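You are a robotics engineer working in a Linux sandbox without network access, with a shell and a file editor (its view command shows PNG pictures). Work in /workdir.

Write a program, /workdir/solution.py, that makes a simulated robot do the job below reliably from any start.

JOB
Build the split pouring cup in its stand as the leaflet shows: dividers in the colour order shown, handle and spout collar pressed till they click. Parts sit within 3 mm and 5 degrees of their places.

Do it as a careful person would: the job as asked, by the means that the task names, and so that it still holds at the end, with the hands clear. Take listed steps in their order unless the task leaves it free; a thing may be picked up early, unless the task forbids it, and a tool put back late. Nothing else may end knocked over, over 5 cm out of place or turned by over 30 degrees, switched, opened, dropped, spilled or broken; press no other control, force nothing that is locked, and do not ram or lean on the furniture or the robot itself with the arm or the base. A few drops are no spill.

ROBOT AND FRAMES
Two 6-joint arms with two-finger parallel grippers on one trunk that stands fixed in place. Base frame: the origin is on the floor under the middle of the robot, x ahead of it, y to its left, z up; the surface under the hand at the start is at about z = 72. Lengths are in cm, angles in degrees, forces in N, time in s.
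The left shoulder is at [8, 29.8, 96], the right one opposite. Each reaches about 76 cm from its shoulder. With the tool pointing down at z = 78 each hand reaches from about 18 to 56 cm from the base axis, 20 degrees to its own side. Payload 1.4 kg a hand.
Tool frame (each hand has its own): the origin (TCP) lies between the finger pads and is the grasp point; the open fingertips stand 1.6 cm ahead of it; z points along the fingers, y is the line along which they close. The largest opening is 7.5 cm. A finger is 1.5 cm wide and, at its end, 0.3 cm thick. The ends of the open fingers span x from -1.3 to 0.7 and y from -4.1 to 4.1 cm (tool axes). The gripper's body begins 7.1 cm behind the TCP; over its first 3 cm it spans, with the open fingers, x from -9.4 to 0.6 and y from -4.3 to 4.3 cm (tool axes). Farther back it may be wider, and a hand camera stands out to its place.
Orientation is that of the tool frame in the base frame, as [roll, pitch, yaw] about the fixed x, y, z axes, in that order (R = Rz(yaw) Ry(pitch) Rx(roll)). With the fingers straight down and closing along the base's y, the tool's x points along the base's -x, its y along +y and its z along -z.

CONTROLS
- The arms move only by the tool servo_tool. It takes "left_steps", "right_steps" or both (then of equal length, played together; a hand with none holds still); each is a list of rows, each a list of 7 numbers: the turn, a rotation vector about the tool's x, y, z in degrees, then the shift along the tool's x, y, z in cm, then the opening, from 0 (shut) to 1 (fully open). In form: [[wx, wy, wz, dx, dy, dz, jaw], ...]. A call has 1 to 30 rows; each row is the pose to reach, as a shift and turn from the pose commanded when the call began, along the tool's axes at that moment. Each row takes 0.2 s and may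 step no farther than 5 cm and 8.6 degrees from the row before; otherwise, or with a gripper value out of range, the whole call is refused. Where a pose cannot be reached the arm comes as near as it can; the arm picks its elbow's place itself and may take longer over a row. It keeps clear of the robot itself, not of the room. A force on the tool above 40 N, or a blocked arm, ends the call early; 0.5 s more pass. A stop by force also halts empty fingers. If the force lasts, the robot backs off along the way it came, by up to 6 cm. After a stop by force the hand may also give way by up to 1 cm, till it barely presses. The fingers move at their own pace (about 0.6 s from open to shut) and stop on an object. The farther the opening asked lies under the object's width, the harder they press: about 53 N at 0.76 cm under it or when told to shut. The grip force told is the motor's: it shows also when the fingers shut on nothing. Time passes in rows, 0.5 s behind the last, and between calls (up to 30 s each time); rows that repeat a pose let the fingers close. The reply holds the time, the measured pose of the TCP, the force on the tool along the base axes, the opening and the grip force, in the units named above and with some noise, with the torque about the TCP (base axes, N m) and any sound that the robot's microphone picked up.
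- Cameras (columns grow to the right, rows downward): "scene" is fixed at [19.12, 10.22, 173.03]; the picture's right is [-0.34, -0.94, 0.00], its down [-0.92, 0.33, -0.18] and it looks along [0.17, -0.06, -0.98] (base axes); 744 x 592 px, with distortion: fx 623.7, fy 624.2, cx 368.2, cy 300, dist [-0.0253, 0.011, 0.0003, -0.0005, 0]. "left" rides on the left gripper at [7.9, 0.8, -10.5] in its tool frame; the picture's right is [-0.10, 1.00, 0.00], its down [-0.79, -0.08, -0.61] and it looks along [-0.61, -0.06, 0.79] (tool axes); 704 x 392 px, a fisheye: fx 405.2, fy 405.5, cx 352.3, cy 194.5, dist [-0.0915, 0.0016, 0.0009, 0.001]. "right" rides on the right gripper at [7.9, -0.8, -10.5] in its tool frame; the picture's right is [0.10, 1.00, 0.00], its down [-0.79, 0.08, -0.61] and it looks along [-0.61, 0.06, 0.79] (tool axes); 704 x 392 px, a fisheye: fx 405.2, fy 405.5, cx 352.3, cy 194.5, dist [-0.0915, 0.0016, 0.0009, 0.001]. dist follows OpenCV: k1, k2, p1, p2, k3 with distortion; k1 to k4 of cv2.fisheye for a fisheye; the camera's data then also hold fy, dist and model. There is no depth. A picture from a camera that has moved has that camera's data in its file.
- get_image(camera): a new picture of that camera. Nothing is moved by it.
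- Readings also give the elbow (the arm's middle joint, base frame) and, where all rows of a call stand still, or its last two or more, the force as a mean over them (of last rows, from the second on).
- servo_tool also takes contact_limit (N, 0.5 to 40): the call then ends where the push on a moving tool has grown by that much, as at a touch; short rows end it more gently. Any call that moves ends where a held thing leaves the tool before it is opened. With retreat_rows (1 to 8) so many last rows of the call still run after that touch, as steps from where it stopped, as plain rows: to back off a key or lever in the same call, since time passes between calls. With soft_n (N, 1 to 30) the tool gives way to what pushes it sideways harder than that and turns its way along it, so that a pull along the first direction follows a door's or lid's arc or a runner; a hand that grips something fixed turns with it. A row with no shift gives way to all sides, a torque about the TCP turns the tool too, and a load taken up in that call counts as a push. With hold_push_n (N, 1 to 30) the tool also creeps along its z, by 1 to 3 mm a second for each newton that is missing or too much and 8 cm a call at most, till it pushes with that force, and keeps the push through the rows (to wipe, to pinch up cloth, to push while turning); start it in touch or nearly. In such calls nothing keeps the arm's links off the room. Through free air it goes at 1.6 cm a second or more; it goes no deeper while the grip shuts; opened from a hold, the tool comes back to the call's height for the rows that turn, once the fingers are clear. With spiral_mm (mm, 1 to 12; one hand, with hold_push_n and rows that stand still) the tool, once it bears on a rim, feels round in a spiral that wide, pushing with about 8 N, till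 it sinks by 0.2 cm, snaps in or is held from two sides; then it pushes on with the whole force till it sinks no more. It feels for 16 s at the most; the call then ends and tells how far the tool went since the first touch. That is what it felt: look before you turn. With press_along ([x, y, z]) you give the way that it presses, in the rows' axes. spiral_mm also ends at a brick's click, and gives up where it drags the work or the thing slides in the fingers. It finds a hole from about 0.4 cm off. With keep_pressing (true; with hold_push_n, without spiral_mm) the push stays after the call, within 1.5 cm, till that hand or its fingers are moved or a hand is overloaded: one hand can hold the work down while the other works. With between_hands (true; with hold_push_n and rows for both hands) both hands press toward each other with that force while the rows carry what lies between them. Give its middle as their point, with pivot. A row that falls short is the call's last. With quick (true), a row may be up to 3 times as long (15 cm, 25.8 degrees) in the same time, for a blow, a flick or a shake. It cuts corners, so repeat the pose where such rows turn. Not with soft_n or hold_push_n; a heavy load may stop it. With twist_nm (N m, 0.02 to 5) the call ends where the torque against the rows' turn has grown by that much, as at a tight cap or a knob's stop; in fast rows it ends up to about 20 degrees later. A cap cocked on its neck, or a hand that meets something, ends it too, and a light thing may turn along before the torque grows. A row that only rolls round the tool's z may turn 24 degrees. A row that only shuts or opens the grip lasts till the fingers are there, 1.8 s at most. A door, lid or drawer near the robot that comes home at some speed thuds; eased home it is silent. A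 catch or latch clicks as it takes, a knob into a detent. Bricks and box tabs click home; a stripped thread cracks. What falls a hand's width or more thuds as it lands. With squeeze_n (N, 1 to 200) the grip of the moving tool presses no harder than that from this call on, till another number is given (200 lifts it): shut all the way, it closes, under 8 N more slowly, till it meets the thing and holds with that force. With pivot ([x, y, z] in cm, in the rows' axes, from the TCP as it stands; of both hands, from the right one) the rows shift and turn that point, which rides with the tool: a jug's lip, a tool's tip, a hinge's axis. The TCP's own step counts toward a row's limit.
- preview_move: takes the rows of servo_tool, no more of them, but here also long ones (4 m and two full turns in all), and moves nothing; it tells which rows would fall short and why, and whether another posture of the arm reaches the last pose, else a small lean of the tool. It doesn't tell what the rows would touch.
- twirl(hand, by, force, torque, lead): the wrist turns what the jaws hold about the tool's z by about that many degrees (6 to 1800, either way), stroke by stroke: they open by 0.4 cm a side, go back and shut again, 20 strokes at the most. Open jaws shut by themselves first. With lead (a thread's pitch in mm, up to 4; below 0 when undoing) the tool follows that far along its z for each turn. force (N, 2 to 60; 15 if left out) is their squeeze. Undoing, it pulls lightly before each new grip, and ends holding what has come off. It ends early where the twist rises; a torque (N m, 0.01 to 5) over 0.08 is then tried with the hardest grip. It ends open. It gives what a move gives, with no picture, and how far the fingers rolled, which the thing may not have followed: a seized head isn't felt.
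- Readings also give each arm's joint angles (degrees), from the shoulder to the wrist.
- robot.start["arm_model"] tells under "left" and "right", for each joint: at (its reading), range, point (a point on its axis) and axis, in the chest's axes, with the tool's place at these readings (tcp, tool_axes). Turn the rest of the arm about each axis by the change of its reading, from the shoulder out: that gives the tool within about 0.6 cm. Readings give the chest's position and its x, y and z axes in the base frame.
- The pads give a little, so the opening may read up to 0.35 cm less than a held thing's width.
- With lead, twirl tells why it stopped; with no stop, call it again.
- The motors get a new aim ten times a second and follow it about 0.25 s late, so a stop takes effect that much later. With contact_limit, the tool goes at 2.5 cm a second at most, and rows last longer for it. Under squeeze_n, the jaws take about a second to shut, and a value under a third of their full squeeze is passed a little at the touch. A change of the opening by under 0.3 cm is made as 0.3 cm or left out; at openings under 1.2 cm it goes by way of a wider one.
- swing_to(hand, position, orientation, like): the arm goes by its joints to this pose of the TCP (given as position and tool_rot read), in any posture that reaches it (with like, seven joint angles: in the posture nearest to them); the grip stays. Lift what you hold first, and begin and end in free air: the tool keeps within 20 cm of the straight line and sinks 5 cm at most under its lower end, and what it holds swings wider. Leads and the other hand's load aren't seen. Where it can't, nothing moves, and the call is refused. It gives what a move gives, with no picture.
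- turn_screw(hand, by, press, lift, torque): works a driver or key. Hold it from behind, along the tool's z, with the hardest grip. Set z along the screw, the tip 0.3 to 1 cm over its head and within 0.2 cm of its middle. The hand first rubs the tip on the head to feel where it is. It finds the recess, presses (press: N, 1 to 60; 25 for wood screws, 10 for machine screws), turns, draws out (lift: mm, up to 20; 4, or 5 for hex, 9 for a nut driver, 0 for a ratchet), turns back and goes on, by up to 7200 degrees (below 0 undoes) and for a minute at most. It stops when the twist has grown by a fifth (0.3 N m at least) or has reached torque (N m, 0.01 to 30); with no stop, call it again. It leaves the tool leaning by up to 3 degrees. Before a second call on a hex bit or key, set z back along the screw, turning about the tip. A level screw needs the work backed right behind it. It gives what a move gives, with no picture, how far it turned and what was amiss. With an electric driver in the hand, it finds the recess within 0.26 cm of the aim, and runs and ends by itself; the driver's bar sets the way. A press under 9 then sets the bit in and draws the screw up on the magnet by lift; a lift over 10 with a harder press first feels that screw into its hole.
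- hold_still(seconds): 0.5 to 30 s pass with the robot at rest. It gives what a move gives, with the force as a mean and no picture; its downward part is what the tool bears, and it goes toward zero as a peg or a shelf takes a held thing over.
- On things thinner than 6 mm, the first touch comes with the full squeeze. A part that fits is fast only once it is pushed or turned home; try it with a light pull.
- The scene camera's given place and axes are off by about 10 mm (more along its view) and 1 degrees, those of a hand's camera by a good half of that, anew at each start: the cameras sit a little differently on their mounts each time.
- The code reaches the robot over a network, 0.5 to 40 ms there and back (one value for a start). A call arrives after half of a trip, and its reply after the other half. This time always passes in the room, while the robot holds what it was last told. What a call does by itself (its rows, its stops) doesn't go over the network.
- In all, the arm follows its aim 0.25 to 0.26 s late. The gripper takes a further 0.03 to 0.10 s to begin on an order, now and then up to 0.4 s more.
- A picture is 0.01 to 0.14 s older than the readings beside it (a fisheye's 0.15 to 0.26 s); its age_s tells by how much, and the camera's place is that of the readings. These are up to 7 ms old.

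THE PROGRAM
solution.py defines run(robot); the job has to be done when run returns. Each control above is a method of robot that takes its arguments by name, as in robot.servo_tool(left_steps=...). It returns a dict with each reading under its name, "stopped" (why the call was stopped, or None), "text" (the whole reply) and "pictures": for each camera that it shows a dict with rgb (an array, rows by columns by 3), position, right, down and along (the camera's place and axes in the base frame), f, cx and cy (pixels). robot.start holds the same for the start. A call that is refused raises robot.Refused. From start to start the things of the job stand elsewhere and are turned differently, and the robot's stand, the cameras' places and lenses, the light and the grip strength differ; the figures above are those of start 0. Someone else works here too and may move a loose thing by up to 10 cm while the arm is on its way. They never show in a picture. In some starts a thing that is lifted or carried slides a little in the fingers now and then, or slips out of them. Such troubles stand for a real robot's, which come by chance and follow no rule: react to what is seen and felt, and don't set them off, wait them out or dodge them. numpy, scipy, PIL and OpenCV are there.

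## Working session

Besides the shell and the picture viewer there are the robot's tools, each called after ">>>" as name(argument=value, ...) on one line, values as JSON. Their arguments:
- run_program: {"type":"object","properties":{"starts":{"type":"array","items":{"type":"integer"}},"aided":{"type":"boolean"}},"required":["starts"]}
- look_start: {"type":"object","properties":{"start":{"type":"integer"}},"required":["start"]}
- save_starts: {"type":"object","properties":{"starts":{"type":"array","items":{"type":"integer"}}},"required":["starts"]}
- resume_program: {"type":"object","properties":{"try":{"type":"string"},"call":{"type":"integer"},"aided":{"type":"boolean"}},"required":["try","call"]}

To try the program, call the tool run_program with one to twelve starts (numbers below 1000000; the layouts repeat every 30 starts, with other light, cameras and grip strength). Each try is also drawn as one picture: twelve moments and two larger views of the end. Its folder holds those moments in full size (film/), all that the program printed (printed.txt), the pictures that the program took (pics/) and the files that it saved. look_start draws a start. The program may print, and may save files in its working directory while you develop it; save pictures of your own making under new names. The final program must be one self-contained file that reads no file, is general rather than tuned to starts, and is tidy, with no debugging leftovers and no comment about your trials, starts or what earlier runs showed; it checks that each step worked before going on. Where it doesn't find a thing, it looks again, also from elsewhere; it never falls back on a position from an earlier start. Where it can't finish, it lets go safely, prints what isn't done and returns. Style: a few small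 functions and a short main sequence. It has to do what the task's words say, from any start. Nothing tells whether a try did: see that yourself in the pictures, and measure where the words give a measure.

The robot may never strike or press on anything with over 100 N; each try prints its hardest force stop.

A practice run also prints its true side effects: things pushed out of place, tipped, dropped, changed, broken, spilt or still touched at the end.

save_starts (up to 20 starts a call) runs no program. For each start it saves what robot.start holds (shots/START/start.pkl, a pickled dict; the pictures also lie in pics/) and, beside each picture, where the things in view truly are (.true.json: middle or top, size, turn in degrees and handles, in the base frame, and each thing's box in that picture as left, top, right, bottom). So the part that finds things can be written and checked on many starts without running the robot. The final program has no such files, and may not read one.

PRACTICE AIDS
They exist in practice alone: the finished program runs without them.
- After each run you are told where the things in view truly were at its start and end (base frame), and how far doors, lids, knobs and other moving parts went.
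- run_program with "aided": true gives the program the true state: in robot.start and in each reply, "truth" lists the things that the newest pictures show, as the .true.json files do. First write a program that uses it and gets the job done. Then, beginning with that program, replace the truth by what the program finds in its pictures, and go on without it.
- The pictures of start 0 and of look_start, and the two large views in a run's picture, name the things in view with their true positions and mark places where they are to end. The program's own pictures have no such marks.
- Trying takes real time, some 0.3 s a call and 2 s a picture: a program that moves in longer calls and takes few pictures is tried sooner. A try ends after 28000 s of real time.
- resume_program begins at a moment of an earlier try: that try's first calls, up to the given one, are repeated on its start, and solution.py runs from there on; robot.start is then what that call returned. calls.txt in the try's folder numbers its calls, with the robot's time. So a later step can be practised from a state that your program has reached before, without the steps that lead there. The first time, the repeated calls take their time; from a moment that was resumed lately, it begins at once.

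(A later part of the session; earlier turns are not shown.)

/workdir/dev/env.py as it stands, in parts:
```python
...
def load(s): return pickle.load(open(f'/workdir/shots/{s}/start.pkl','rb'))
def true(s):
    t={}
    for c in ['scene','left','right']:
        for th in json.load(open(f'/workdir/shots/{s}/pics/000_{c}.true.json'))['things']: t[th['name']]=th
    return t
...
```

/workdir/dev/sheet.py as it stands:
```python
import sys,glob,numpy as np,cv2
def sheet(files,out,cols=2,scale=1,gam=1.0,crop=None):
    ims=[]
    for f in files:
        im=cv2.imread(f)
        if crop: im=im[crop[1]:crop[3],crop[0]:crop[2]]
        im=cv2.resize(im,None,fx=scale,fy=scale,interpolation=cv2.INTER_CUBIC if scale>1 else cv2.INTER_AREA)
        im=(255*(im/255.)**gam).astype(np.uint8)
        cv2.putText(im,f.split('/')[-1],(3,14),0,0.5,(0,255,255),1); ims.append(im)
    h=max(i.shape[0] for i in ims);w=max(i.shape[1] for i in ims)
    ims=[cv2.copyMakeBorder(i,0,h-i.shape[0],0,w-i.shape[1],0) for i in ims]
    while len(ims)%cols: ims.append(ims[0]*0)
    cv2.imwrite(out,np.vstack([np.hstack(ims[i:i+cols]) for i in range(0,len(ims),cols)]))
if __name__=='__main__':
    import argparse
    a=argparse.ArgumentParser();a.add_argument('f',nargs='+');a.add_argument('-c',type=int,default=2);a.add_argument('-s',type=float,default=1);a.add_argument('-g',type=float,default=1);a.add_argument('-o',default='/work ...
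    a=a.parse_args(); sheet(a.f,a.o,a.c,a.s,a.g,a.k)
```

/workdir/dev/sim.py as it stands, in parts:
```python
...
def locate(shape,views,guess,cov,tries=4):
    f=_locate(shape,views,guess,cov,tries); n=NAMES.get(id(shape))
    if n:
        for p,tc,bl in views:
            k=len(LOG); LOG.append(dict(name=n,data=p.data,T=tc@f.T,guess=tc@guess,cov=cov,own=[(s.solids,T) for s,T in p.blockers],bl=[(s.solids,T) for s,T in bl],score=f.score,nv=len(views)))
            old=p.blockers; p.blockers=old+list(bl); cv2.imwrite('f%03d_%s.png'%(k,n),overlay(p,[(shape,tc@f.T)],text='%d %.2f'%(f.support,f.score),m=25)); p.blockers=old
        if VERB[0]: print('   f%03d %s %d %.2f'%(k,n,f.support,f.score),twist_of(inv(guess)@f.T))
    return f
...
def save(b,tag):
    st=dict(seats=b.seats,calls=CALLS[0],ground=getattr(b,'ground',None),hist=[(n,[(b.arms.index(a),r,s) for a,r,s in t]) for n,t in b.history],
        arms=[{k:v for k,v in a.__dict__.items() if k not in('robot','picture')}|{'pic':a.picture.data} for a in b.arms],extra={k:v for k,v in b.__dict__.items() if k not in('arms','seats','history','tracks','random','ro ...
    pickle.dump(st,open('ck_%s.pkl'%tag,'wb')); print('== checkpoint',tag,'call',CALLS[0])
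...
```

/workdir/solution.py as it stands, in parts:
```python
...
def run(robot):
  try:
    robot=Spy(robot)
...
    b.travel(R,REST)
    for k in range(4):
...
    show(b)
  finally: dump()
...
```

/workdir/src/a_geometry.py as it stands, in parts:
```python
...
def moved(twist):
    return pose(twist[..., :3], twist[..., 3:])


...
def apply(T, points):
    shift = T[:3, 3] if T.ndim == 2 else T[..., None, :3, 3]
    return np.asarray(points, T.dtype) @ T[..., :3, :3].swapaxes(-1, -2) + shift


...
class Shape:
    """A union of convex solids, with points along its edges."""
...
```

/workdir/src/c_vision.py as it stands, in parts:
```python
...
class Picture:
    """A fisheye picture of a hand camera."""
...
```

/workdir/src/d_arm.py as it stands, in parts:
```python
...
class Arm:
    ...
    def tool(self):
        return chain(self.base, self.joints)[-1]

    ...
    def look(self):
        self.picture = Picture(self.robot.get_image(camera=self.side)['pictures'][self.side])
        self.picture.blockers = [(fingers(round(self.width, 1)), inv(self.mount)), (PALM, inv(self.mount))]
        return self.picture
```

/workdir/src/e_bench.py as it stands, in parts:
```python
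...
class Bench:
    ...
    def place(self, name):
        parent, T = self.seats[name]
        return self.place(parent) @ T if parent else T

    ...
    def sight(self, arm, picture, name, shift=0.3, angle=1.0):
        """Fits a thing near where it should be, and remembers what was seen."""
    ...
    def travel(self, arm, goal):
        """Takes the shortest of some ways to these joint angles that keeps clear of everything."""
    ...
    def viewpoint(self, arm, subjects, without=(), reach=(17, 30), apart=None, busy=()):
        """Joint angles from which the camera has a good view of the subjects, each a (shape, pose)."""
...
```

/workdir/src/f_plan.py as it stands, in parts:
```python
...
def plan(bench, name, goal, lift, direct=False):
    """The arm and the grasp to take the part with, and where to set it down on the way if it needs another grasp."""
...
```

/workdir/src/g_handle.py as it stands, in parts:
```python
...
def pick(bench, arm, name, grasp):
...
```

>>> resume_program(try="014_start25", call=293)

```text
start 25: the program ran to its end; ended at 576 s after 53 calls; force stops 0; side effects: sc handle is still touched; picture: runs/015_start25/film.png
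truly, at the start (base frame, cm): split cup body middle [62.3, 11.1, 76.2], turned -75.0 degrees; blue divider middle [40.2, 13.1, 77.5], turned -116.0 degrees; yellow divider middle [37.1, 6.6, 77.5], turned -116.0 degrees; purple divider middle [35.6, 3.4, 77.5], turned -116.0 degrees; teal divider middle [41.8, 16.3, 77.5], turned -116.0 degrees; red divider middle [38.7, 9.8, 77.5], turned -116.0 degrees; cup handle middle [33.6, -0.9, 78.1], turned -116.0 degrees; spout collar middle [55.1, 26.3, 73.4], turned -56.0 degrees; divider holder middle [37.6, 7.5, 76.1], turned -116.0 degrees; cup stand middle [49.1, -1.0, 74.1], turned -135.0 degrees; yellow painting t-shirt middle [18.7, -33.5, 72.2], its own corners (two of the hem, then the upper outer ends) [[23.3, -61.6, 72.2], [46.8, -38.1, 72.2], [28.4, -7.5, 72.3], [-7.3, -43.2, 72.3]], the middle of its top edge [4.3, -19.2, 72.2], 100% lying open
truly, at the end (base frame, cm): split cup body middle [48.8, -0.6, 77.4], turned -135.0 degrees; blue divider middle [52.0, 1.6, 78.5], turned -135.0 degrees; yellow divider middle [50.6, 0.3, 78.5], turned -135.0 degrees; purple divider middle [49.3, -1.1, 78.5], turned -135.0 degrees; teal divider middle [48.0, -2.4, 78.5], turned -135.0 degrees; red divider middle [46.6, -3.7, 78.5], turned -135.0 degrees; cup handle middle [52.8, 3.4, 91.9], turned 146.0 degrees; spout collar middle [55.1, 26.3, 73.4], turned -56.0 degrees; cup stand middle [49.1, -1.0, 74.1], turned -135.0 degrees; divider holder middle [37.3, 6.7, 76.1], turned -117.0 degrees; split cup leaflet middle [70.8, -7.8, 85.3], turned -137.0 degrees
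   f000 handle 80 0.45 [-0.03  0.2   0.18 -2.82 -1.06 -1.25]
   f001 handle 129 0.72 [ 0.28  0.24 -0.49 -6.26 -0.27 -1.46]
   f002 handle 79 0.42 [ 0.36  0.13 -0.26 -3.26 -2.42 -1.21]
   f003 handle 84 0.51 [-0.08  0.05 -0.26 -4.64 -0.42 -1.76]
   f004 handle 78 0.51 [-0.13  0.18 -0.3  -2.76  1.91  0.22]
   f005 handle 91 0.51 [ 0.15 -0.1  -0.19 -4.03 -0.89 -1.51]
   f006 handle 91 0.52 [-0.02  0.19  0.02 -3.28  0.08 -1.49]
   f007 handle 82 0.51 [-0.1   0.06  0.03 -1.35  0.8  -0.68]
   f008 handle 94 0.52 [-0.74  0.05 -0.16 -3.66 -0.68 -0.89]
   f009 handle 115 0.59 [-0.43  0.43 -0.23 -5.99 -0.04 -1.08]
   f010 handle 103 0.57 [-0.24  0.37 -0.14 -3.71  1.53 -0.47]
   f011 handle 78 0.42 [-0.33  0.02 -0.14 -3.61  1.03 -0.67]
   f012 handle 85 0.47 [ 0.14 -0.06 -0.09 -2.81  3.72 -0.35]
   f013 handle 74 0.47 [ 0.08  0.11  0.04 -1.28  1.7  -1.76]
   f014 handle 89 0.53 [ 0.21  0.   -0.3  -3.58  1.43 -0.27]
```

```bash
cd /workdir; python3 - <<'E'
s=open('/workdir/solution.py').read()
s=s.replace("ck_handle_picked.pkl'); L,R=b.arms\n","""ck_dividers.pkl'); L,R=b.arms
    b.travel(R,REST)
    for k in range(4):
        b.travel(L,b.viewpoint(L,[(SHAPES['collar'],b.place('collar'))],apart=(L.tool@L.mount)[:3,3],reach=(18,24))); b.sight(L,L.look(),'collar')
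    arm,g,st=plan(b,'collar',b.place('body')@COLLAR_SEAT,4.5,True)
    pick(b,arm,'collar',g); print(arm.width); save(b,'collar_picked')
""")
open('/workdir/solution.py','w').write(s)
E
```

```text
(no output)
```

>>> resume_program(try="014_start25", call=271)

```text
start 25: the program ran to its end; ended at 545 s after 59 calls; force stops 0; side effects: sc collar is still touched; picture: runs/016_start25/film.png
truly, at the start (base frame, cm): split cup body middle [62.3, 11.1, 76.2], turned -75.0 degrees; blue divider middle [40.2, 13.1, 77.5], turned -116.0 degrees; yellow divider middle [37.1, 6.6, 77.5], turned -116.0 degrees; purple divider middle [35.6, 3.4, 77.5], turned -116.0 degrees; teal divider middle [41.8, 16.3, 77.5], turned -116.0 degrees; red divider middle [38.7, 9.8, 77.5], turned -116.0 degrees; cup handle middle [33.6, -0.9, 78.1], turned -116.0 degrees; spout collar middle [55.1, 26.3, 73.4], turned -56.0 degrees; divider holder middle [37.6, 7.5, 76.1], turned -116.0 degrees; cup stand middle [49.1, -1.0, 74.1], turned -135.0 degrees; yellow painting t-shirt middle [18.7, -33.5, 72.2], its own corners (two of the hem, then the upper outer ends) [[23.3, -61.6, 72.2], [46.8, -38.1, 72.2], [28.4, -7.5, 72.3], [-7.3, -43.2, 72.3]], the middle of its top edge [4.3, -19.2, 72.2], 100% lying open
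truly, at the end (base frame, cm): split cup body middle [48.8, -0.6, 77.4], turned -135.0 degrees; blue divider middle [52.0, 1.6, 78.5], turned -135.0 degrees; yellow divider middle [50.6, 0.3, 78.5], turned -135.0 degrees; purple divider middle [49.3, -1.1, 78.5], turned -135.0 degrees; teal divider middle [48.0, -2.4, 78.5], turned -135.0 degrees; red divider middle [46.6, -3.7, 78.5], turned -135.0 degrees; cup handle middle [33.2, -1.4, 78.1], turned -117.0 degrees; spout collar middle [54.7, 0.3, 98.6], turned 145.0 degrees; cup stand middle [49.1, -1.0, 74.1], turned -135.0 degrees; divider holder middle [37.4, 6.9, 76.1], turned -117.0 degrees; split cup leaflet middle [70.8, -7.8, 85.3], turned -137.0 degrees
   f000 collar 353 0.61 [-0.3   0.34  0.02  0.22  0.53  0.45]
   f001 collar 342 0.56 [ 0.61 -0.04 -0.01 -1.34 -0.37 -0.78]
   f002 collar 316 0.51 [-0.29 -0.05  0.16  0.04  0.53  0.51]
   f003 collar 298 0.55 [-0.04 -0.02 -0.16  1.22 -0.9   0.1 ]
   f004 collar 288 0.55 [ 0.16 -0.18  0.    0.36 -0.25 -0.53]
   f005 collar 254 0.57 [ 0.23  0.16  0.   -0.6  -0.24  0.09]
0.21
== checkpoint collar_picked call 293
the right camera finds no place to look from
the right camera finds no place to look from
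   f006 collar 244 0.45 [-0.36  0.58 -0.28  1.05  0.35 -0.21]
   f007 collar 308 0.57 [-0.26  0.74 -0.05 -0.3   0.01 -0.08]
   f008 collar 291 0.50 [-0.18  0.91 -0.43 -0.55  0.56 -0.65]
   f009 collar 266 0.52 [ 0.05  0.53 -0.43  0.31 -0.46 -0.71]
   f010 collar 315 0.56 [ 0.13  0.48 -0.39  0.15 -0.65 -0.73]
   f011 collar 269 0.56 [-0.04  0.28 -0.29 -0.32 -0.37 -0.72]
   f012 collar 302 0.57 [-0.41  0.35 -0.47  0.8   0.76 -0.51]
   f013 collar 362 0.59 [-0.48  0.45 -0.23 -0.14  0.56 -0.63]
   f014 collar 352 0.60 [-0.51  0.32 -0.13  0.89 -0.5  -0.28]
```

```bash
cd /workdir; python3 dev/sheet.py runs/015_start25/f0*.png -c 5 -s .75
```

```text
(no output)
```

View /workdir/v/a.png

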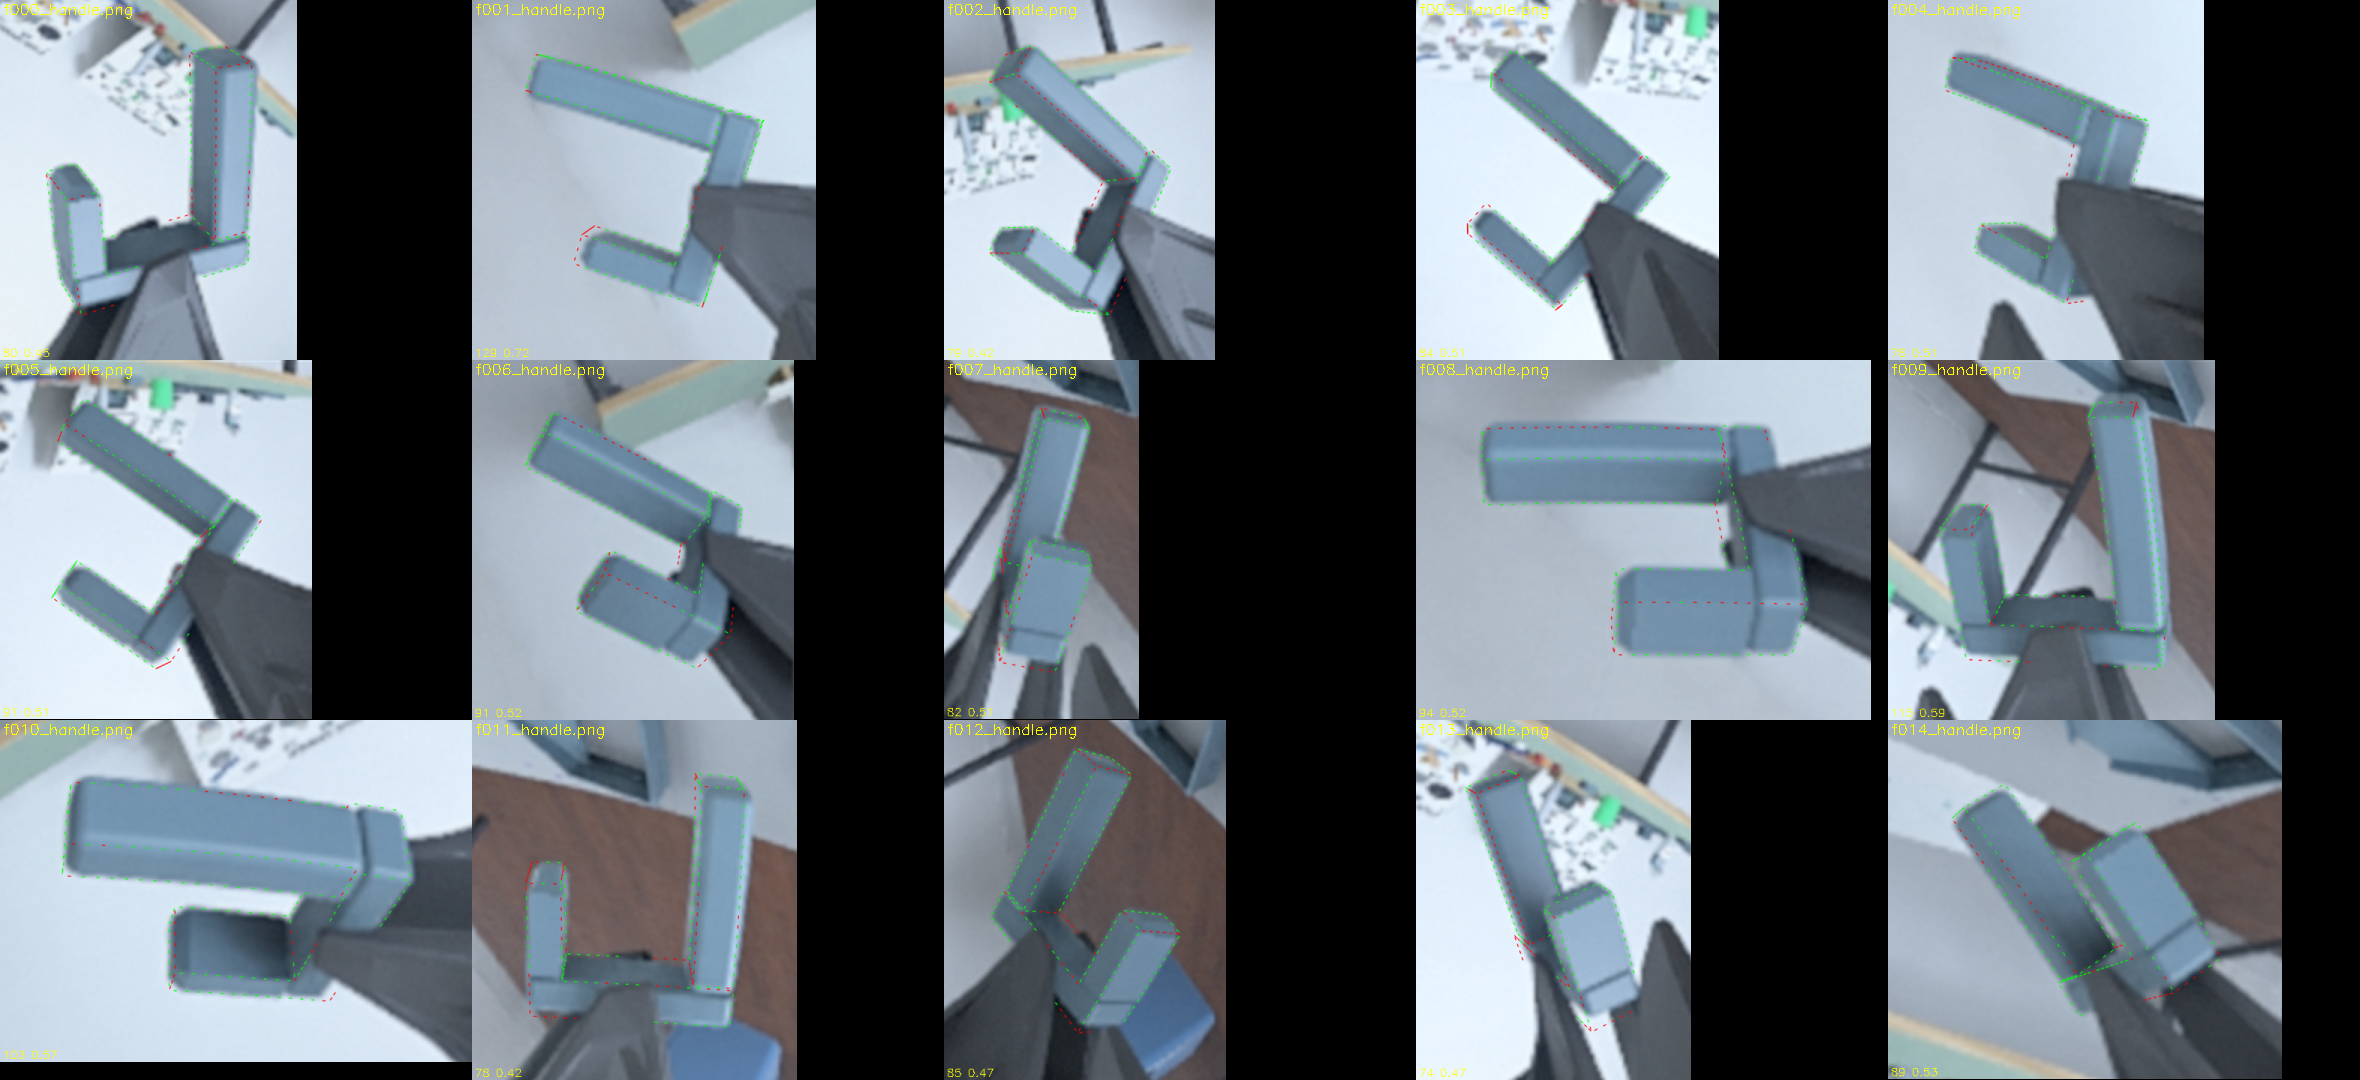

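```bash
cd /workdir; python3 - <<'E'
exec(open('/workdir/dev/env.py').read())
for k,v in true(25).items(): print(k,{a:b for a,b in v.items() if a in('centre','size','yaw','top','foot_top_z')})
E
python3 dev/sheet.py runs/016_start25/f00[0-1]*.png runs/016_start25/f00[5-9]*.png runs/016_start25/f01*.png -c 4 -s .85
```

```text
split cup body {'centre': [62.3, 11.1, 76.2], 'size': [12.0, 6.7, 8.5], 'yaw': -75.0, 'foot_top_z': [72.0, 80.5]}
blue divider {'centre': [40.2, 13.1, 77.5], 'size': [0.3, 4.7, 9.9], 'yaw': -116.0, 'foot_top_z': [72.6, 82.5]}
yellow divider {'centre': [37.1, 6.6, 77.5], 'size': [0.3, 4.7, 9.9], 'yaw': -116.0, 'foot_top_z': [72.6, 82.5]}
purple divider {'centre': [35.6, 3.4, 77.5], 'size': [0.3, 4.7, 9.9], 'yaw': -116.0, 'foot_top_z': [72.6, 82.5]}
teal divider {'centre': [41.8, 16.3, 77.5], 'size': [0.3, 4.7, 9.9], 'yaw': -116.0, 'foot_top_z': [72.6, 82.5]}
red divider {'centre': [38.7, 9.8, 77.5], 'size': [0.3, 4.7, 9.9], 'yaw': -116.0, 'foot_top_z': [72.6, 82.5]}
cup handle {'centre': [33.6, -0.9, 78.1], 'size': [1.6, 5.0, 6.0], 'yaw': -116.0, 'foot_top_z': [75.0, 81.2]}
spout collar {'centre': [55.1, 26.3, 73.4], 'size': [12.5, 9.0, 2.8], 'yaw': -56.0, 'foot_top_z': [72.0, 74.8]}
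divider holder {'centre': [37.6, 7.5, 76.1], 'size': [23.6, 7.2, 8.2], 'yaw': -116.0, 'foot_top_z': [72.0, 80.2]}
cup stand {'centre': [49.1, -1.0, 74.1], 'size': [15.2, 8.6, 4.2], 'yaw': -135.0, 'foot_top_z': [72.0, 76.2]}
yellow painting t-shirt {'centre': [18.7, -33.5, 72.2]}
```

View /workdir/v/a.png

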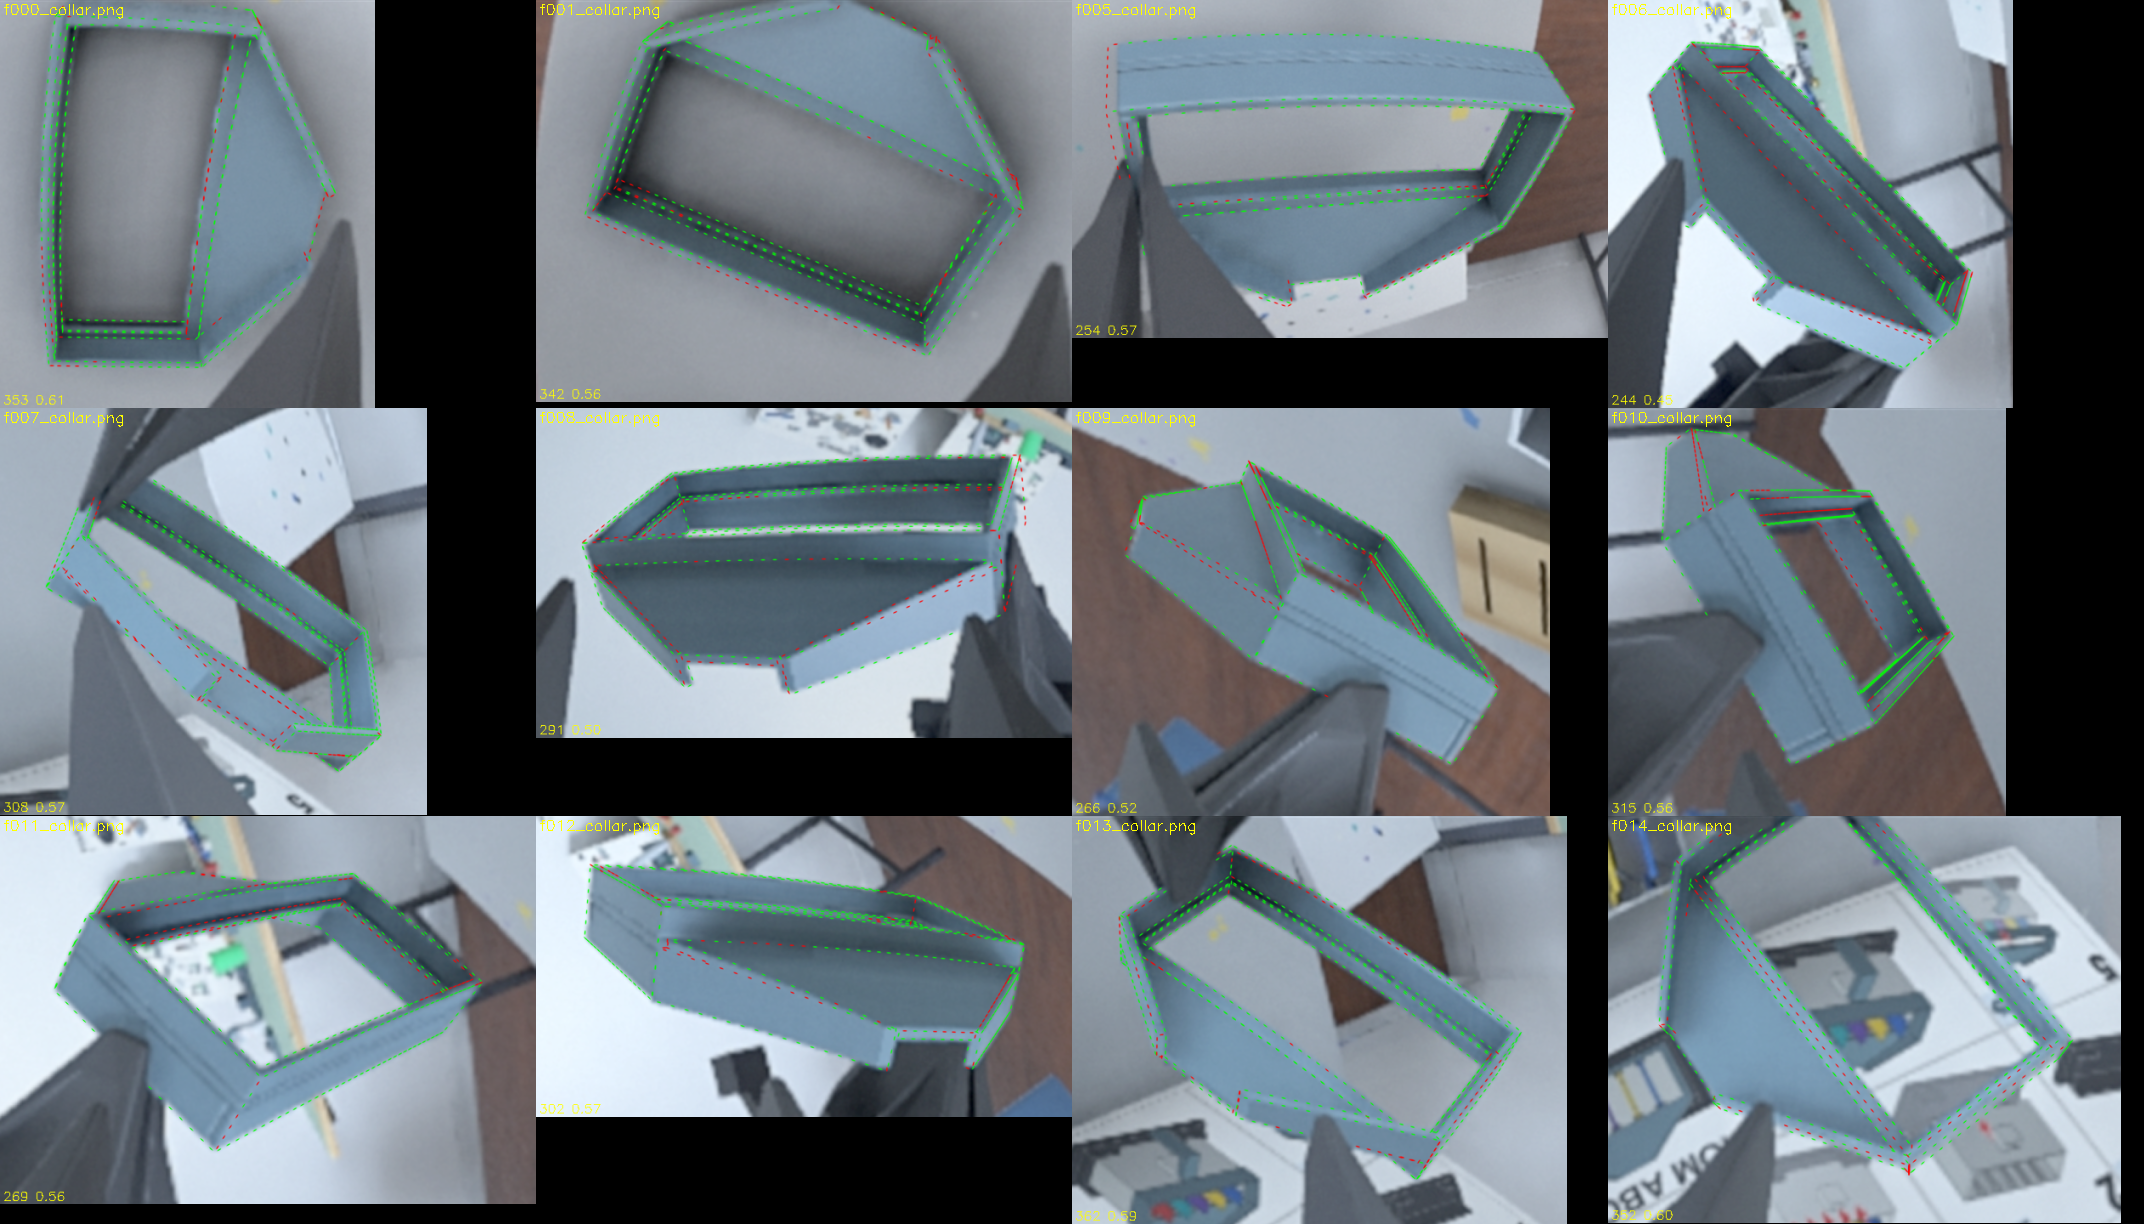

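```bash
cd /workdir; cat > dev/logs.py <<'E'
exec(open('/workdir/dev/env.py').read())
_cache={}
def shp(solids):
    k=np.vstack(solids).round(2).tobytes()
    if k not in _cache: _cache[k]=Shape(solids,step=9)
    return _cache[k]
def views(runs,names,minscore=0):
    out=[]
    for r in runs:
        for f in glob.glob('/workdir/runs/%03d_*/log.pkl'%r):
            for i,l in enumerate(pickle.load(open(f,'rb'))):
                if l['name'] in names and l['score']>minscore:
                    p=Picture(l['data']); p.blockers=[(shp(s),T) for s,T in l['own']+l['bl'] if abs(T[:3,3]).max()<90]; p.l=l; p.tag='%d/%d'%(r,i); out.append(p)
    return out
E
cat > dev/t_rep.py <<'E'
exec(open('/workdir/dev/logs.py').read())
rng=np.random.default_rng(0)
for names in sys.argv[2:]:
    names=list(TINTS) if names=='div' else [names]; E=[];S=[]
    for p in views(eval(sys.argv[1]),names):
        sh=SHAPES[p.l['name']]; cov=p.l['cov']; F=[locate(sh,[(p,np.eye(4),())],p.l['T']@moved(rng.multivariate_normal(np.zeros(6),cov)*.6),cov) for k in range(3)]
        best=max(F,key=lambda f:f.support); e=[norm(apply(f.T,sh.centre)-apply(best.T,sh.centre)) for f in F if f is not best]; E+=e; S.append(best.score)
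    E=np.array(E); print(names[0],len(S),'score %.2f min %.2f'%(np.mean(S),np.min(S)),'repeat med %.3f p90 %.3f max %.2f'%(np.median(E),np.percentile(E,90),E.max()),flush=True)
E
export OMP_NUM_THREADS=1; python3 dev/t_rep.py "range(11,17)" handle collar & python3 dev/t_rep.py "(11,12,14)" div body stand; wait
```

```text
handle 22 score 0.54 min 0.33 repeat med 0.045 p90 0.259 max 0.85
teal 32 score 0.60 min 0.34 repeat med 0.114 p90 0.423 max 0.94
collar 16 score 0.55 min 0.46 repeat med 0.011 p90 0.032 max 0.06
body 26 score 0.71 min 0.60 repeat med 0.007 p90 0.031 max 0.05
stand 8 score 0.50 min 0.37 repeat med 0.008 p90 0.053 max 0.06
```

```bash
cd /workdir; ls; ls src dev; wc -l src/*.py dev/*.py; cat solution.py
```

```text
dev
pics
runs
shots
solution.py
src
src_old
start0
v
dev:
__pycache__
cam.py
crop.py
env.py
fit.py
kin.py
lib0.py
logs.py
m_body.py
m_body2.py
m_collar.py
m_err.py
m_fing.py
m_fing2.py
m_gauge.py
m_gauge2.py
m_hold.py
m_k.py
m_stand.py
mont.py
old.py
sheet.py
show.py
sim.py
t1.py
t2.py
t3.py
t4.py
t5.py
t_ik.py
t_plan.py
t_plan2.py
t_plan3.py
t_rep.py
t_s2.py
t_search.py
tab.py

src:
a_geometry.py
b_models.py
c_vision.py
d_arm.py
e_bench.py
f_plan.py
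g_handle.py
   146 src/a_geometry.py
    66 src/b_models.py
   186 src/c_vision.py
   162 src/d_arm.py
   178 src/e_bench.py
    89 src/f_plan.py
    26 src/g_handle.py
    34 dev/cam.py
     8 dev/crop.py
    68 dev/env.py
   153 dev/fit.py
    44 dev/kin.py
    81 dev/lib0.py
    14 dev/logs.py
    13 dev/m_body.py
    12 dev/m_body2.py
    18 dev/m_collar.py
    24 dev/m_err.py
    27 dev/m_fing.py
    53 dev/m_fing2.py
    24 dev/m_gauge.py
    28 dev/m_gauge2.py
    26 dev/m_hold.py
    12 dev/m_k.py
    13 dev/m_stand.py
    15 dev/mont.py
    17 dev/old.py
    17 dev/sheet.py
    14 dev/show.py
    48 dev/sim.py
    17 dev/t1.py
    14 dev/t2.py
     6 dev/t3.py
     7 dev/t4.py
     8 dev/t5.py
     5 dev/t_ik.py
    16 dev/t_plan.py
    11 dev/t_plan2.py
    17 dev/t_plan3.py
     8 dev/t_rep.py
     8 dev/t_s2.py
    13 dev/t_search.py
    11 dev/tab.py
  1757 total
exec(open('/workdir/dev/sim.py').read())
def rel(b,arm,target,seat): return twist_of(inv(b.place(target)@seat)@arm.tool@inv(arm.grip))
def insert(b,arm,target,seat,entry,opening,force=0):
    goal=lambda h: b.place(target)@raised(h)@seat@arm.grip
    tip=lambda: inv(arm.grip)[:3,3]
    b.make_room(arm,arm.solve(goal(np.array([0,entry/2,entry]))))
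    b.travel(arm,arm.solve(goal(entry+1.5))); arm.line(goal(entry+.8)); arm.settle(goal(entry+.8),.2,tip())
    b.check_hold(arm)
    busy=arm.bulk(arm.solve(goal(0)))
    b.observe(arm,target,busy,2); print('rel',rel(b,arm,target,seat))
    arm.settle(goal(entry+.4),.07,tip()); print('read',rel(b,arm,target,seat))
    b.observe(arm,target,busy,0); print('rel',rel(b,arm,target,seat))
    arm.settle(goal(entry+.3),.07,tip()); print('read',rel(b,arm,target,seat))
    for h in (entry-.4,entry-1.2,-.6):
        arm.line(goal(h),free=False); print('down',h,rel(b,arm,target,seat))
    release(b,arm,opening,target)
def run(robot):
  try:
    robot=Spy(robot)
    b=restore(robot,'/workdir/runs/014_start25/ck_dividers.pkl'); L,R=b.arms
    b.travel(R,REST)
    for k in range(4):
        b.travel(L,b.viewpoint(L,[(SHAPES['collar'],b.place('collar'))],apart=(L.tool@L.mount)[:3,3],reach=(18,24))); b.sight(L,L.look(),'collar')
    arm,g,st=plan(b,'collar',b.place('body')@COLLAR_SEAT,4.5,True)
    pick(b,arm,'collar',g); print(arm.width); save(b,'collar_picked')
    show(b)
  finally: dump()
def show(b):
    L,R=b.arms
    for yaw,roll,lean in ((-40,0,55),(-10,25,70),(-70,30,50),(-30,-50,60),(-50,80,50)):
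      try:
        T=pose((50,5,95))@turned(2,yaw)@turned(1,180-lean)@turned(2,roll)
        if slack(L.solve(T))<3: print('skip'); continue
        b.travel(L,L.solve(T)); part=L.tool@inv(L.grip); sh=SHAPES[L.held]
        for k in range(3):
            b.travel(R,b.viewpoint(R,[(sh,part)],apart=(R.tool@R.mount)[:3,3],reach=(16,26)))
            p,tc,bl=b.view(R,R.look()); locate(sh,[(p,tc,[x for x in bl if x[0] is not sh])],part,spread(.5,1.5))
      except Trouble as e: print(e)
```

```bash
cd /workdir; cat src/a_geometry.py src/b_models.py
```

```text
import functools
import itertools

import cv2
import numpy as np
from numpy.linalg import inv, norm
from scipy.optimize import least_squares
from scipy.spatial import ConvexHull
from scipy.spatial.transform import Rotation


# ---------------------------------------------------------------- geometry
# Poses are 4x4 matrices. A twist is a shift (cm) and a rotation vector (degrees).

SKEW = np.cross(np.eye(3), np.eye(3)[:, None]).reshape(3, 9)


def frame(position, axes):
    T = np.zeros(np.broadcast_shapes(np.shape(position)[:-1], axes.shape[:-2]) + (4, 4))
    T[..., :3, :3], T[..., :3, 3], T[..., 3, 3] = axes, position, 1
    return T


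def pose(position=(0, 0, 0), rotation=(0, 0, 0)):
    vector = np.radians(rotation)
    cross = (vector @ SKEW).reshape(vector.shape[:-1] + (3, 3))
    angle = norm(vector, axis=-1)[..., None, None] + 1e-12
    return frame(position, np.eye(3) + np.sin(angle) / angle * cross + (1 - np.cos(angle)) / angle ** 2 * cross @ cross)


def turned(axis, angle):
    return pose(rotation=np.multiply.outer(angle, np.eye(3)[axis]))


def raised(height):
    return pose(np.multiply.outer(height, (0, 0, 1)))


def moved(twist):
    return pose(twist[..., :3], twist[..., 3:])


def twist_of(T):
    return np.concatenate([T[..., :3, 3], Rotation.from_matrix(T[..., :3, :3]).as_rotvec(degrees=True)], -1)


def apply(T, points):
    shift = T[:3, 3] if T.ndim == 2 else T[..., None, :3, 3]
    return np.asarray(points, T.dtype) @ T[..., :3, :3].swapaxes(-1, -2) + shift


def yaw_of(T):
    return np.degrees(np.arctan2(T[..., 1, 0] - T[..., 0, 1], T[..., 0, 0] + T[..., 1, 1]))


def upright(T, pivot):
    """The pose T, set level about a point given in its own frame."""
    return pose(apply(T, pivot), (0, 0, yaw_of(T))) @ pose(-pivot)


def between(a, b, shares):
    """Poses along the straight way from a to b."""
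    way = np.multiply.outer(shares, twist_of(inv(a) @ b))
    return a @ moved(way)


def unit(v):
    return v / (norm(v, axis=-1, keepdims=True) + 1e-12)


def spread(shift, angle):
    """Covariance of a twist with these standard deviations."""
    return np.diag(np.r_[np.ones(3) * shift, np.ones(3) * angle] ** 2)


def carried(cov, T):
    """Covariance of a twist, given in the frame that T maps from, in the frame it maps to."""
    A = np.kron(np.eye(2), T[:3, :3])
    A[:3, 3:] = np.radians(np.cross(T[:3, 3], T[:3, :3].T).T)
    return A @ cov @ A.T


def box(x0, x1, y0, y1, z0, z1):
    return np.array(list(itertools.product((x0, x1), (y0, y1), (z0, z1))), float)


def mirrored(axis, *solids):
    return [s * np.where(np.arange(3) == axis, k, 1) for s in solids for k in (1, -1)]


class Shape:
    """A union of convex solids, with points along its edges."""

    def __init__(self, solids, tint=None, step=0.35):
        self.solids, self.tint = solids, tint
        planes, points, ways = [], [], []
        for corners in solids:
            hull = ConvexHull(corners)
            faces = hull.equations
            planes.append(faces[np.unique(faces.round(4) + 0, axis=0, return_index=True)[1]])
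            for (i, k), j in np.ndenumerate(hull.neighbors):
                if j > i and faces[i, :3] @ faces[j, :3] < 0.985:
                    a, b = corners[np.delete(hull.simplices[i], k)]
                    n = max(1, round(norm(b - a) / step))
                    points += [a + (b - a) * (t + 0.5) / n for t in range(n)]
                    ways += [unit(b - a)] * n
        most = max(map(len, planes))
        self.planes = np.array([np.resize(p, (most, 4)) for p in planes], np.float32)
        points, ways = np.array(points), np.array(ways)
        u = unit(np.cross(ways, [0.31, 0.57, 0.76]))
        ring = [np.cos(a) * u + np.sin(a) * np.cross(ways, u) for a in np.arange(24) * np.pi / 12]
        inside = sum(self.distance(points + 0.03 * r) < 1e-5 for r in ring)
        real = (inside != 12) & (inside < 22)
        self.points, self.ways = points[real], ways[real]
        self.corners = np.unique(np.vstack(solids), axis=0)
        self.probes = np.vstack([self.corners, self.points[::max(1, round(1.2 / step))]])
        self.centre = (self.corners.min(0) + self.corners.max(0)) / 2
        self.radius = norm(self.corners - self.centre, axis=1).max()

    def heights(self, points):
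        flat = self.planes.reshape(-1, 4)
        values = flat[:, :3] @ np.float32(points).reshape(-1, 3).T + flat[:, 3:]
        return values.reshape(*self.planes.shape[:2], -1)

    def distance(self, points):
        """Lower bound of each point's distance from the shape; negative inside."""
        return self.heights(points).max(1).min(0)

    def hides(self, points, eye, grow=-0.01):
        a, b = self.heights(points) - grow, self.heights(eye) - grow
        crossing = a / (a - b + 1e-9)
        enter = np.where(a > b, crossing, 0).max(1)
        leave = np.where(a <= b, crossing, 1).min(1)
        return (np.maximum(enter, 0) < np.minimum(leave, 1)).any(0)


def clearance(parts, obstacles, most=5.0):
    """The least distance, up to a bound, of parts from obstacles. Both are (shape, pose); a part has many poses."""
    least = np.full(len(parts[0][1]), most)
    for (shape, places), (other, place) in itertools.product(parts, obstacles):
        relative = np.float32(inv(place) @ places)
        near = np.flatnonzero((other.distance(apply(relative, [shape.centre])) < shape.radius + most) & (least > 0))
        if len(near):
            for a, b, T in ((shape, other, relative[near]), (other, shape, inv(relative[near]))):
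                least[near] = np.minimum(least[near], b.distance(apply(T, a.probes)).reshape(len(near), -1).min(1))
    return least
# ---------------------------------------------------------------- shapes (cm)

GREY = (0.0, 0.0)
FINGER = ((1.6, -0.29, 0.34), (0.5, -1.64, 0.52), (-1.2, -3.2, 0.87), (-2.8, -4.63, 1.57),
          (-4.0, -6.16, 2.08), (-4.91, -8.45, 2.43), (-6.2, -9.4, 2.43))  # z, back, thickness


@functools.lru_cache(None)
def fingers(width):
    cuts = [[(x, y + width / 2, z) for x in (0.67, back) for y in (0.075 - 0.059 * z, thick)]
            for z, back, thick in FINGER]
    return Shape(mirrored(1, *(np.array(a + b) for a, b in zip(cuts, cuts[1:]))), GREY, 0.25)


PALM = Shape([box(-9.4, 0.5, -4.6, 4.6, -10, -5.2)], step=9)
HAND = Shape([box(-9.4, 0.7, -4.7, 4.7, -10.5, -5.6), box(-7.8, -1, -3.4, 3.4, -21, -10.5),
              box(0.7, 7.5, -1.3, 1.3, -12.2, -10.3), box(6.8, 9.8, -2, 2, -12.6, -9.5)], step=2)
FOREARM_SHAPE = Shape([box(-4, 4, -4, 4, 8, 29)], step=4)
WRIST_SHAPE = Shape([box(-8.5, 3.5, -3.5, 3.5, -3, 11)], step=4)


def prism(corners, z0, z1):
    return np.array([(x, y, z) for x, y in corners for z in (z0, z1)], float)


def make_body():
    walls = (mirrored(0, box(5.75, 6, -2.7, 2.7, 0.17, 8.5)) + mirrored(1, box(-5.75, 5.75, 2.45, 2.7, 0.17, 8.5))
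             + [box(-5.75, 5.75, -2.45, 2.45, 0.17, 0.42)])
    socket = mirrored(0, box(0.88, 1.13, -3.96, -2.7, 4, 6.58)) + [box(-0.88, 0.88, -3.96, -3.71, 4, 6.58)]
    return Shape(walls + socket, GREY)


def make_collar():
    frame = ([box(-6.25, 6.25, -2.93, -2.7, 0, 2.3), box(-6.25, 6.25, 2.7, 2.93, 0, 1.0)]
             + mirrored(0, box(6.02, 6.25, -2.7, 2.93, 0, 2.3), box(5.75, 6.02, -2.7, 2.7, 0.92, 1.0))
             + mirrored(1, box(-5.75, 5.75, 2.44, 2.7, 0.92, 1.0)))
    wing = np.vstack([prism([(6.25, 2.95), (6.1, 2.76)], 1, 2.3), prism([(1.48, 6.2), (1.33, 6.0)], 1.8, 2.8)])
    plate = np.vstack([prism([(6, 2.93), (-6, 2.93)], 0.8, 1), prism([(1.33, 6.15), (-1.33, 6.15)], 1.8, 2)])
    return Shape(frame + mirrored(0, wing) + [plate], SLATE)


SLATE, WOOD = (-0.19, 0.1), (0.19, -0.27)
TINTS = {'teal': (-1.15, 0.04), 'blue': (-0.7, 0.6), 'red': (1.15, -0.18), 'yellow': (0.2, -1.3), 'purple': (0.34, 0.68)}
SHAPES = {
    'body': make_body(),
    'collar': make_collar(),
    'stand': Shape([box(-7.6, 7.6, -4.26, 4.26, 0, 0.85), box(-6.7, 6.7, 2.83, 3.42, 0.85, 3.9)] + mirrored(
        0, box(6.18, 6.7, -3.38, 2.83, 0.85, 2.3), box(3.54, 6.18, -3.38, -2.84, 0.85, 2.3)), GREY),
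    'holder': Shape([box(-11.8, 11.8, -3.6, 3.6, 0, 2.56), box(8.12, 10.48, 1.28, 2.92, 2.56, 8.2)], WOOD),
    'handle': Shape([box(-0.8, 0.8, -4.6, 0.4, 2.5, 3.5), box(-0.68, 0.68, -4.6, -3.6, -2.5, 2.5),
                     box(-0.8, 0.8, -0.4, 0.4, 0, 2.5)], SLATE, 0.25),
    'leaflet': Shape([np.array([(x, y, z) for x in (-21, 21) for y, z in ((0, 0), (14, 26.5), (19, 0))])], GREY, 1),
    **{colour: Shape([box(-0.15, 0.15, -2.35, 2.35, 0, 7.9), box(-0.15, 0.15, -1.35, 1.35, 7.9, 9.9)], tint)
       for colour, tint in TINTS.items()},
}

TABLE = 72.0
FURNITURE = [(Shape([box(0, 130, -70, 90, -5, 0)], step=200), raised(TABLE)),
             (Shape([box(-17, 16.5, -45, 45, 81.5, 88.5)], step=5), np.eye(4))]  # the table and the robot's chest
SLOTS = [pose((x, 0, 0.6)) for x in (-9.8, -6.2, -2.6, 1.0, 4.6)]  # in the holder
POST = pose((9.3, 2.1, 5.65))
RACK = Shape(SHAPES['holder'].solids + [apply(POST, s) for s in SHAPES['handle'].solids]
             + [apply(T, s) for T in SLOTS for s in SHAPES['red'].solids], step=0.9)
LEVELS = {'stand': TABLE + 0.3, 'holder': TABLE, 'body': TABLE, 'collar': TABLE}
BODY_SEAT, HANDLE_SEAT, COLLAR_SEAT = raised(0.85), pose((0, -3.2, 4.1)), raised(7.6)
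GROOVES = [pose((1.9 * k, 0, 0.42)) for k in range(-2, 3)]
```

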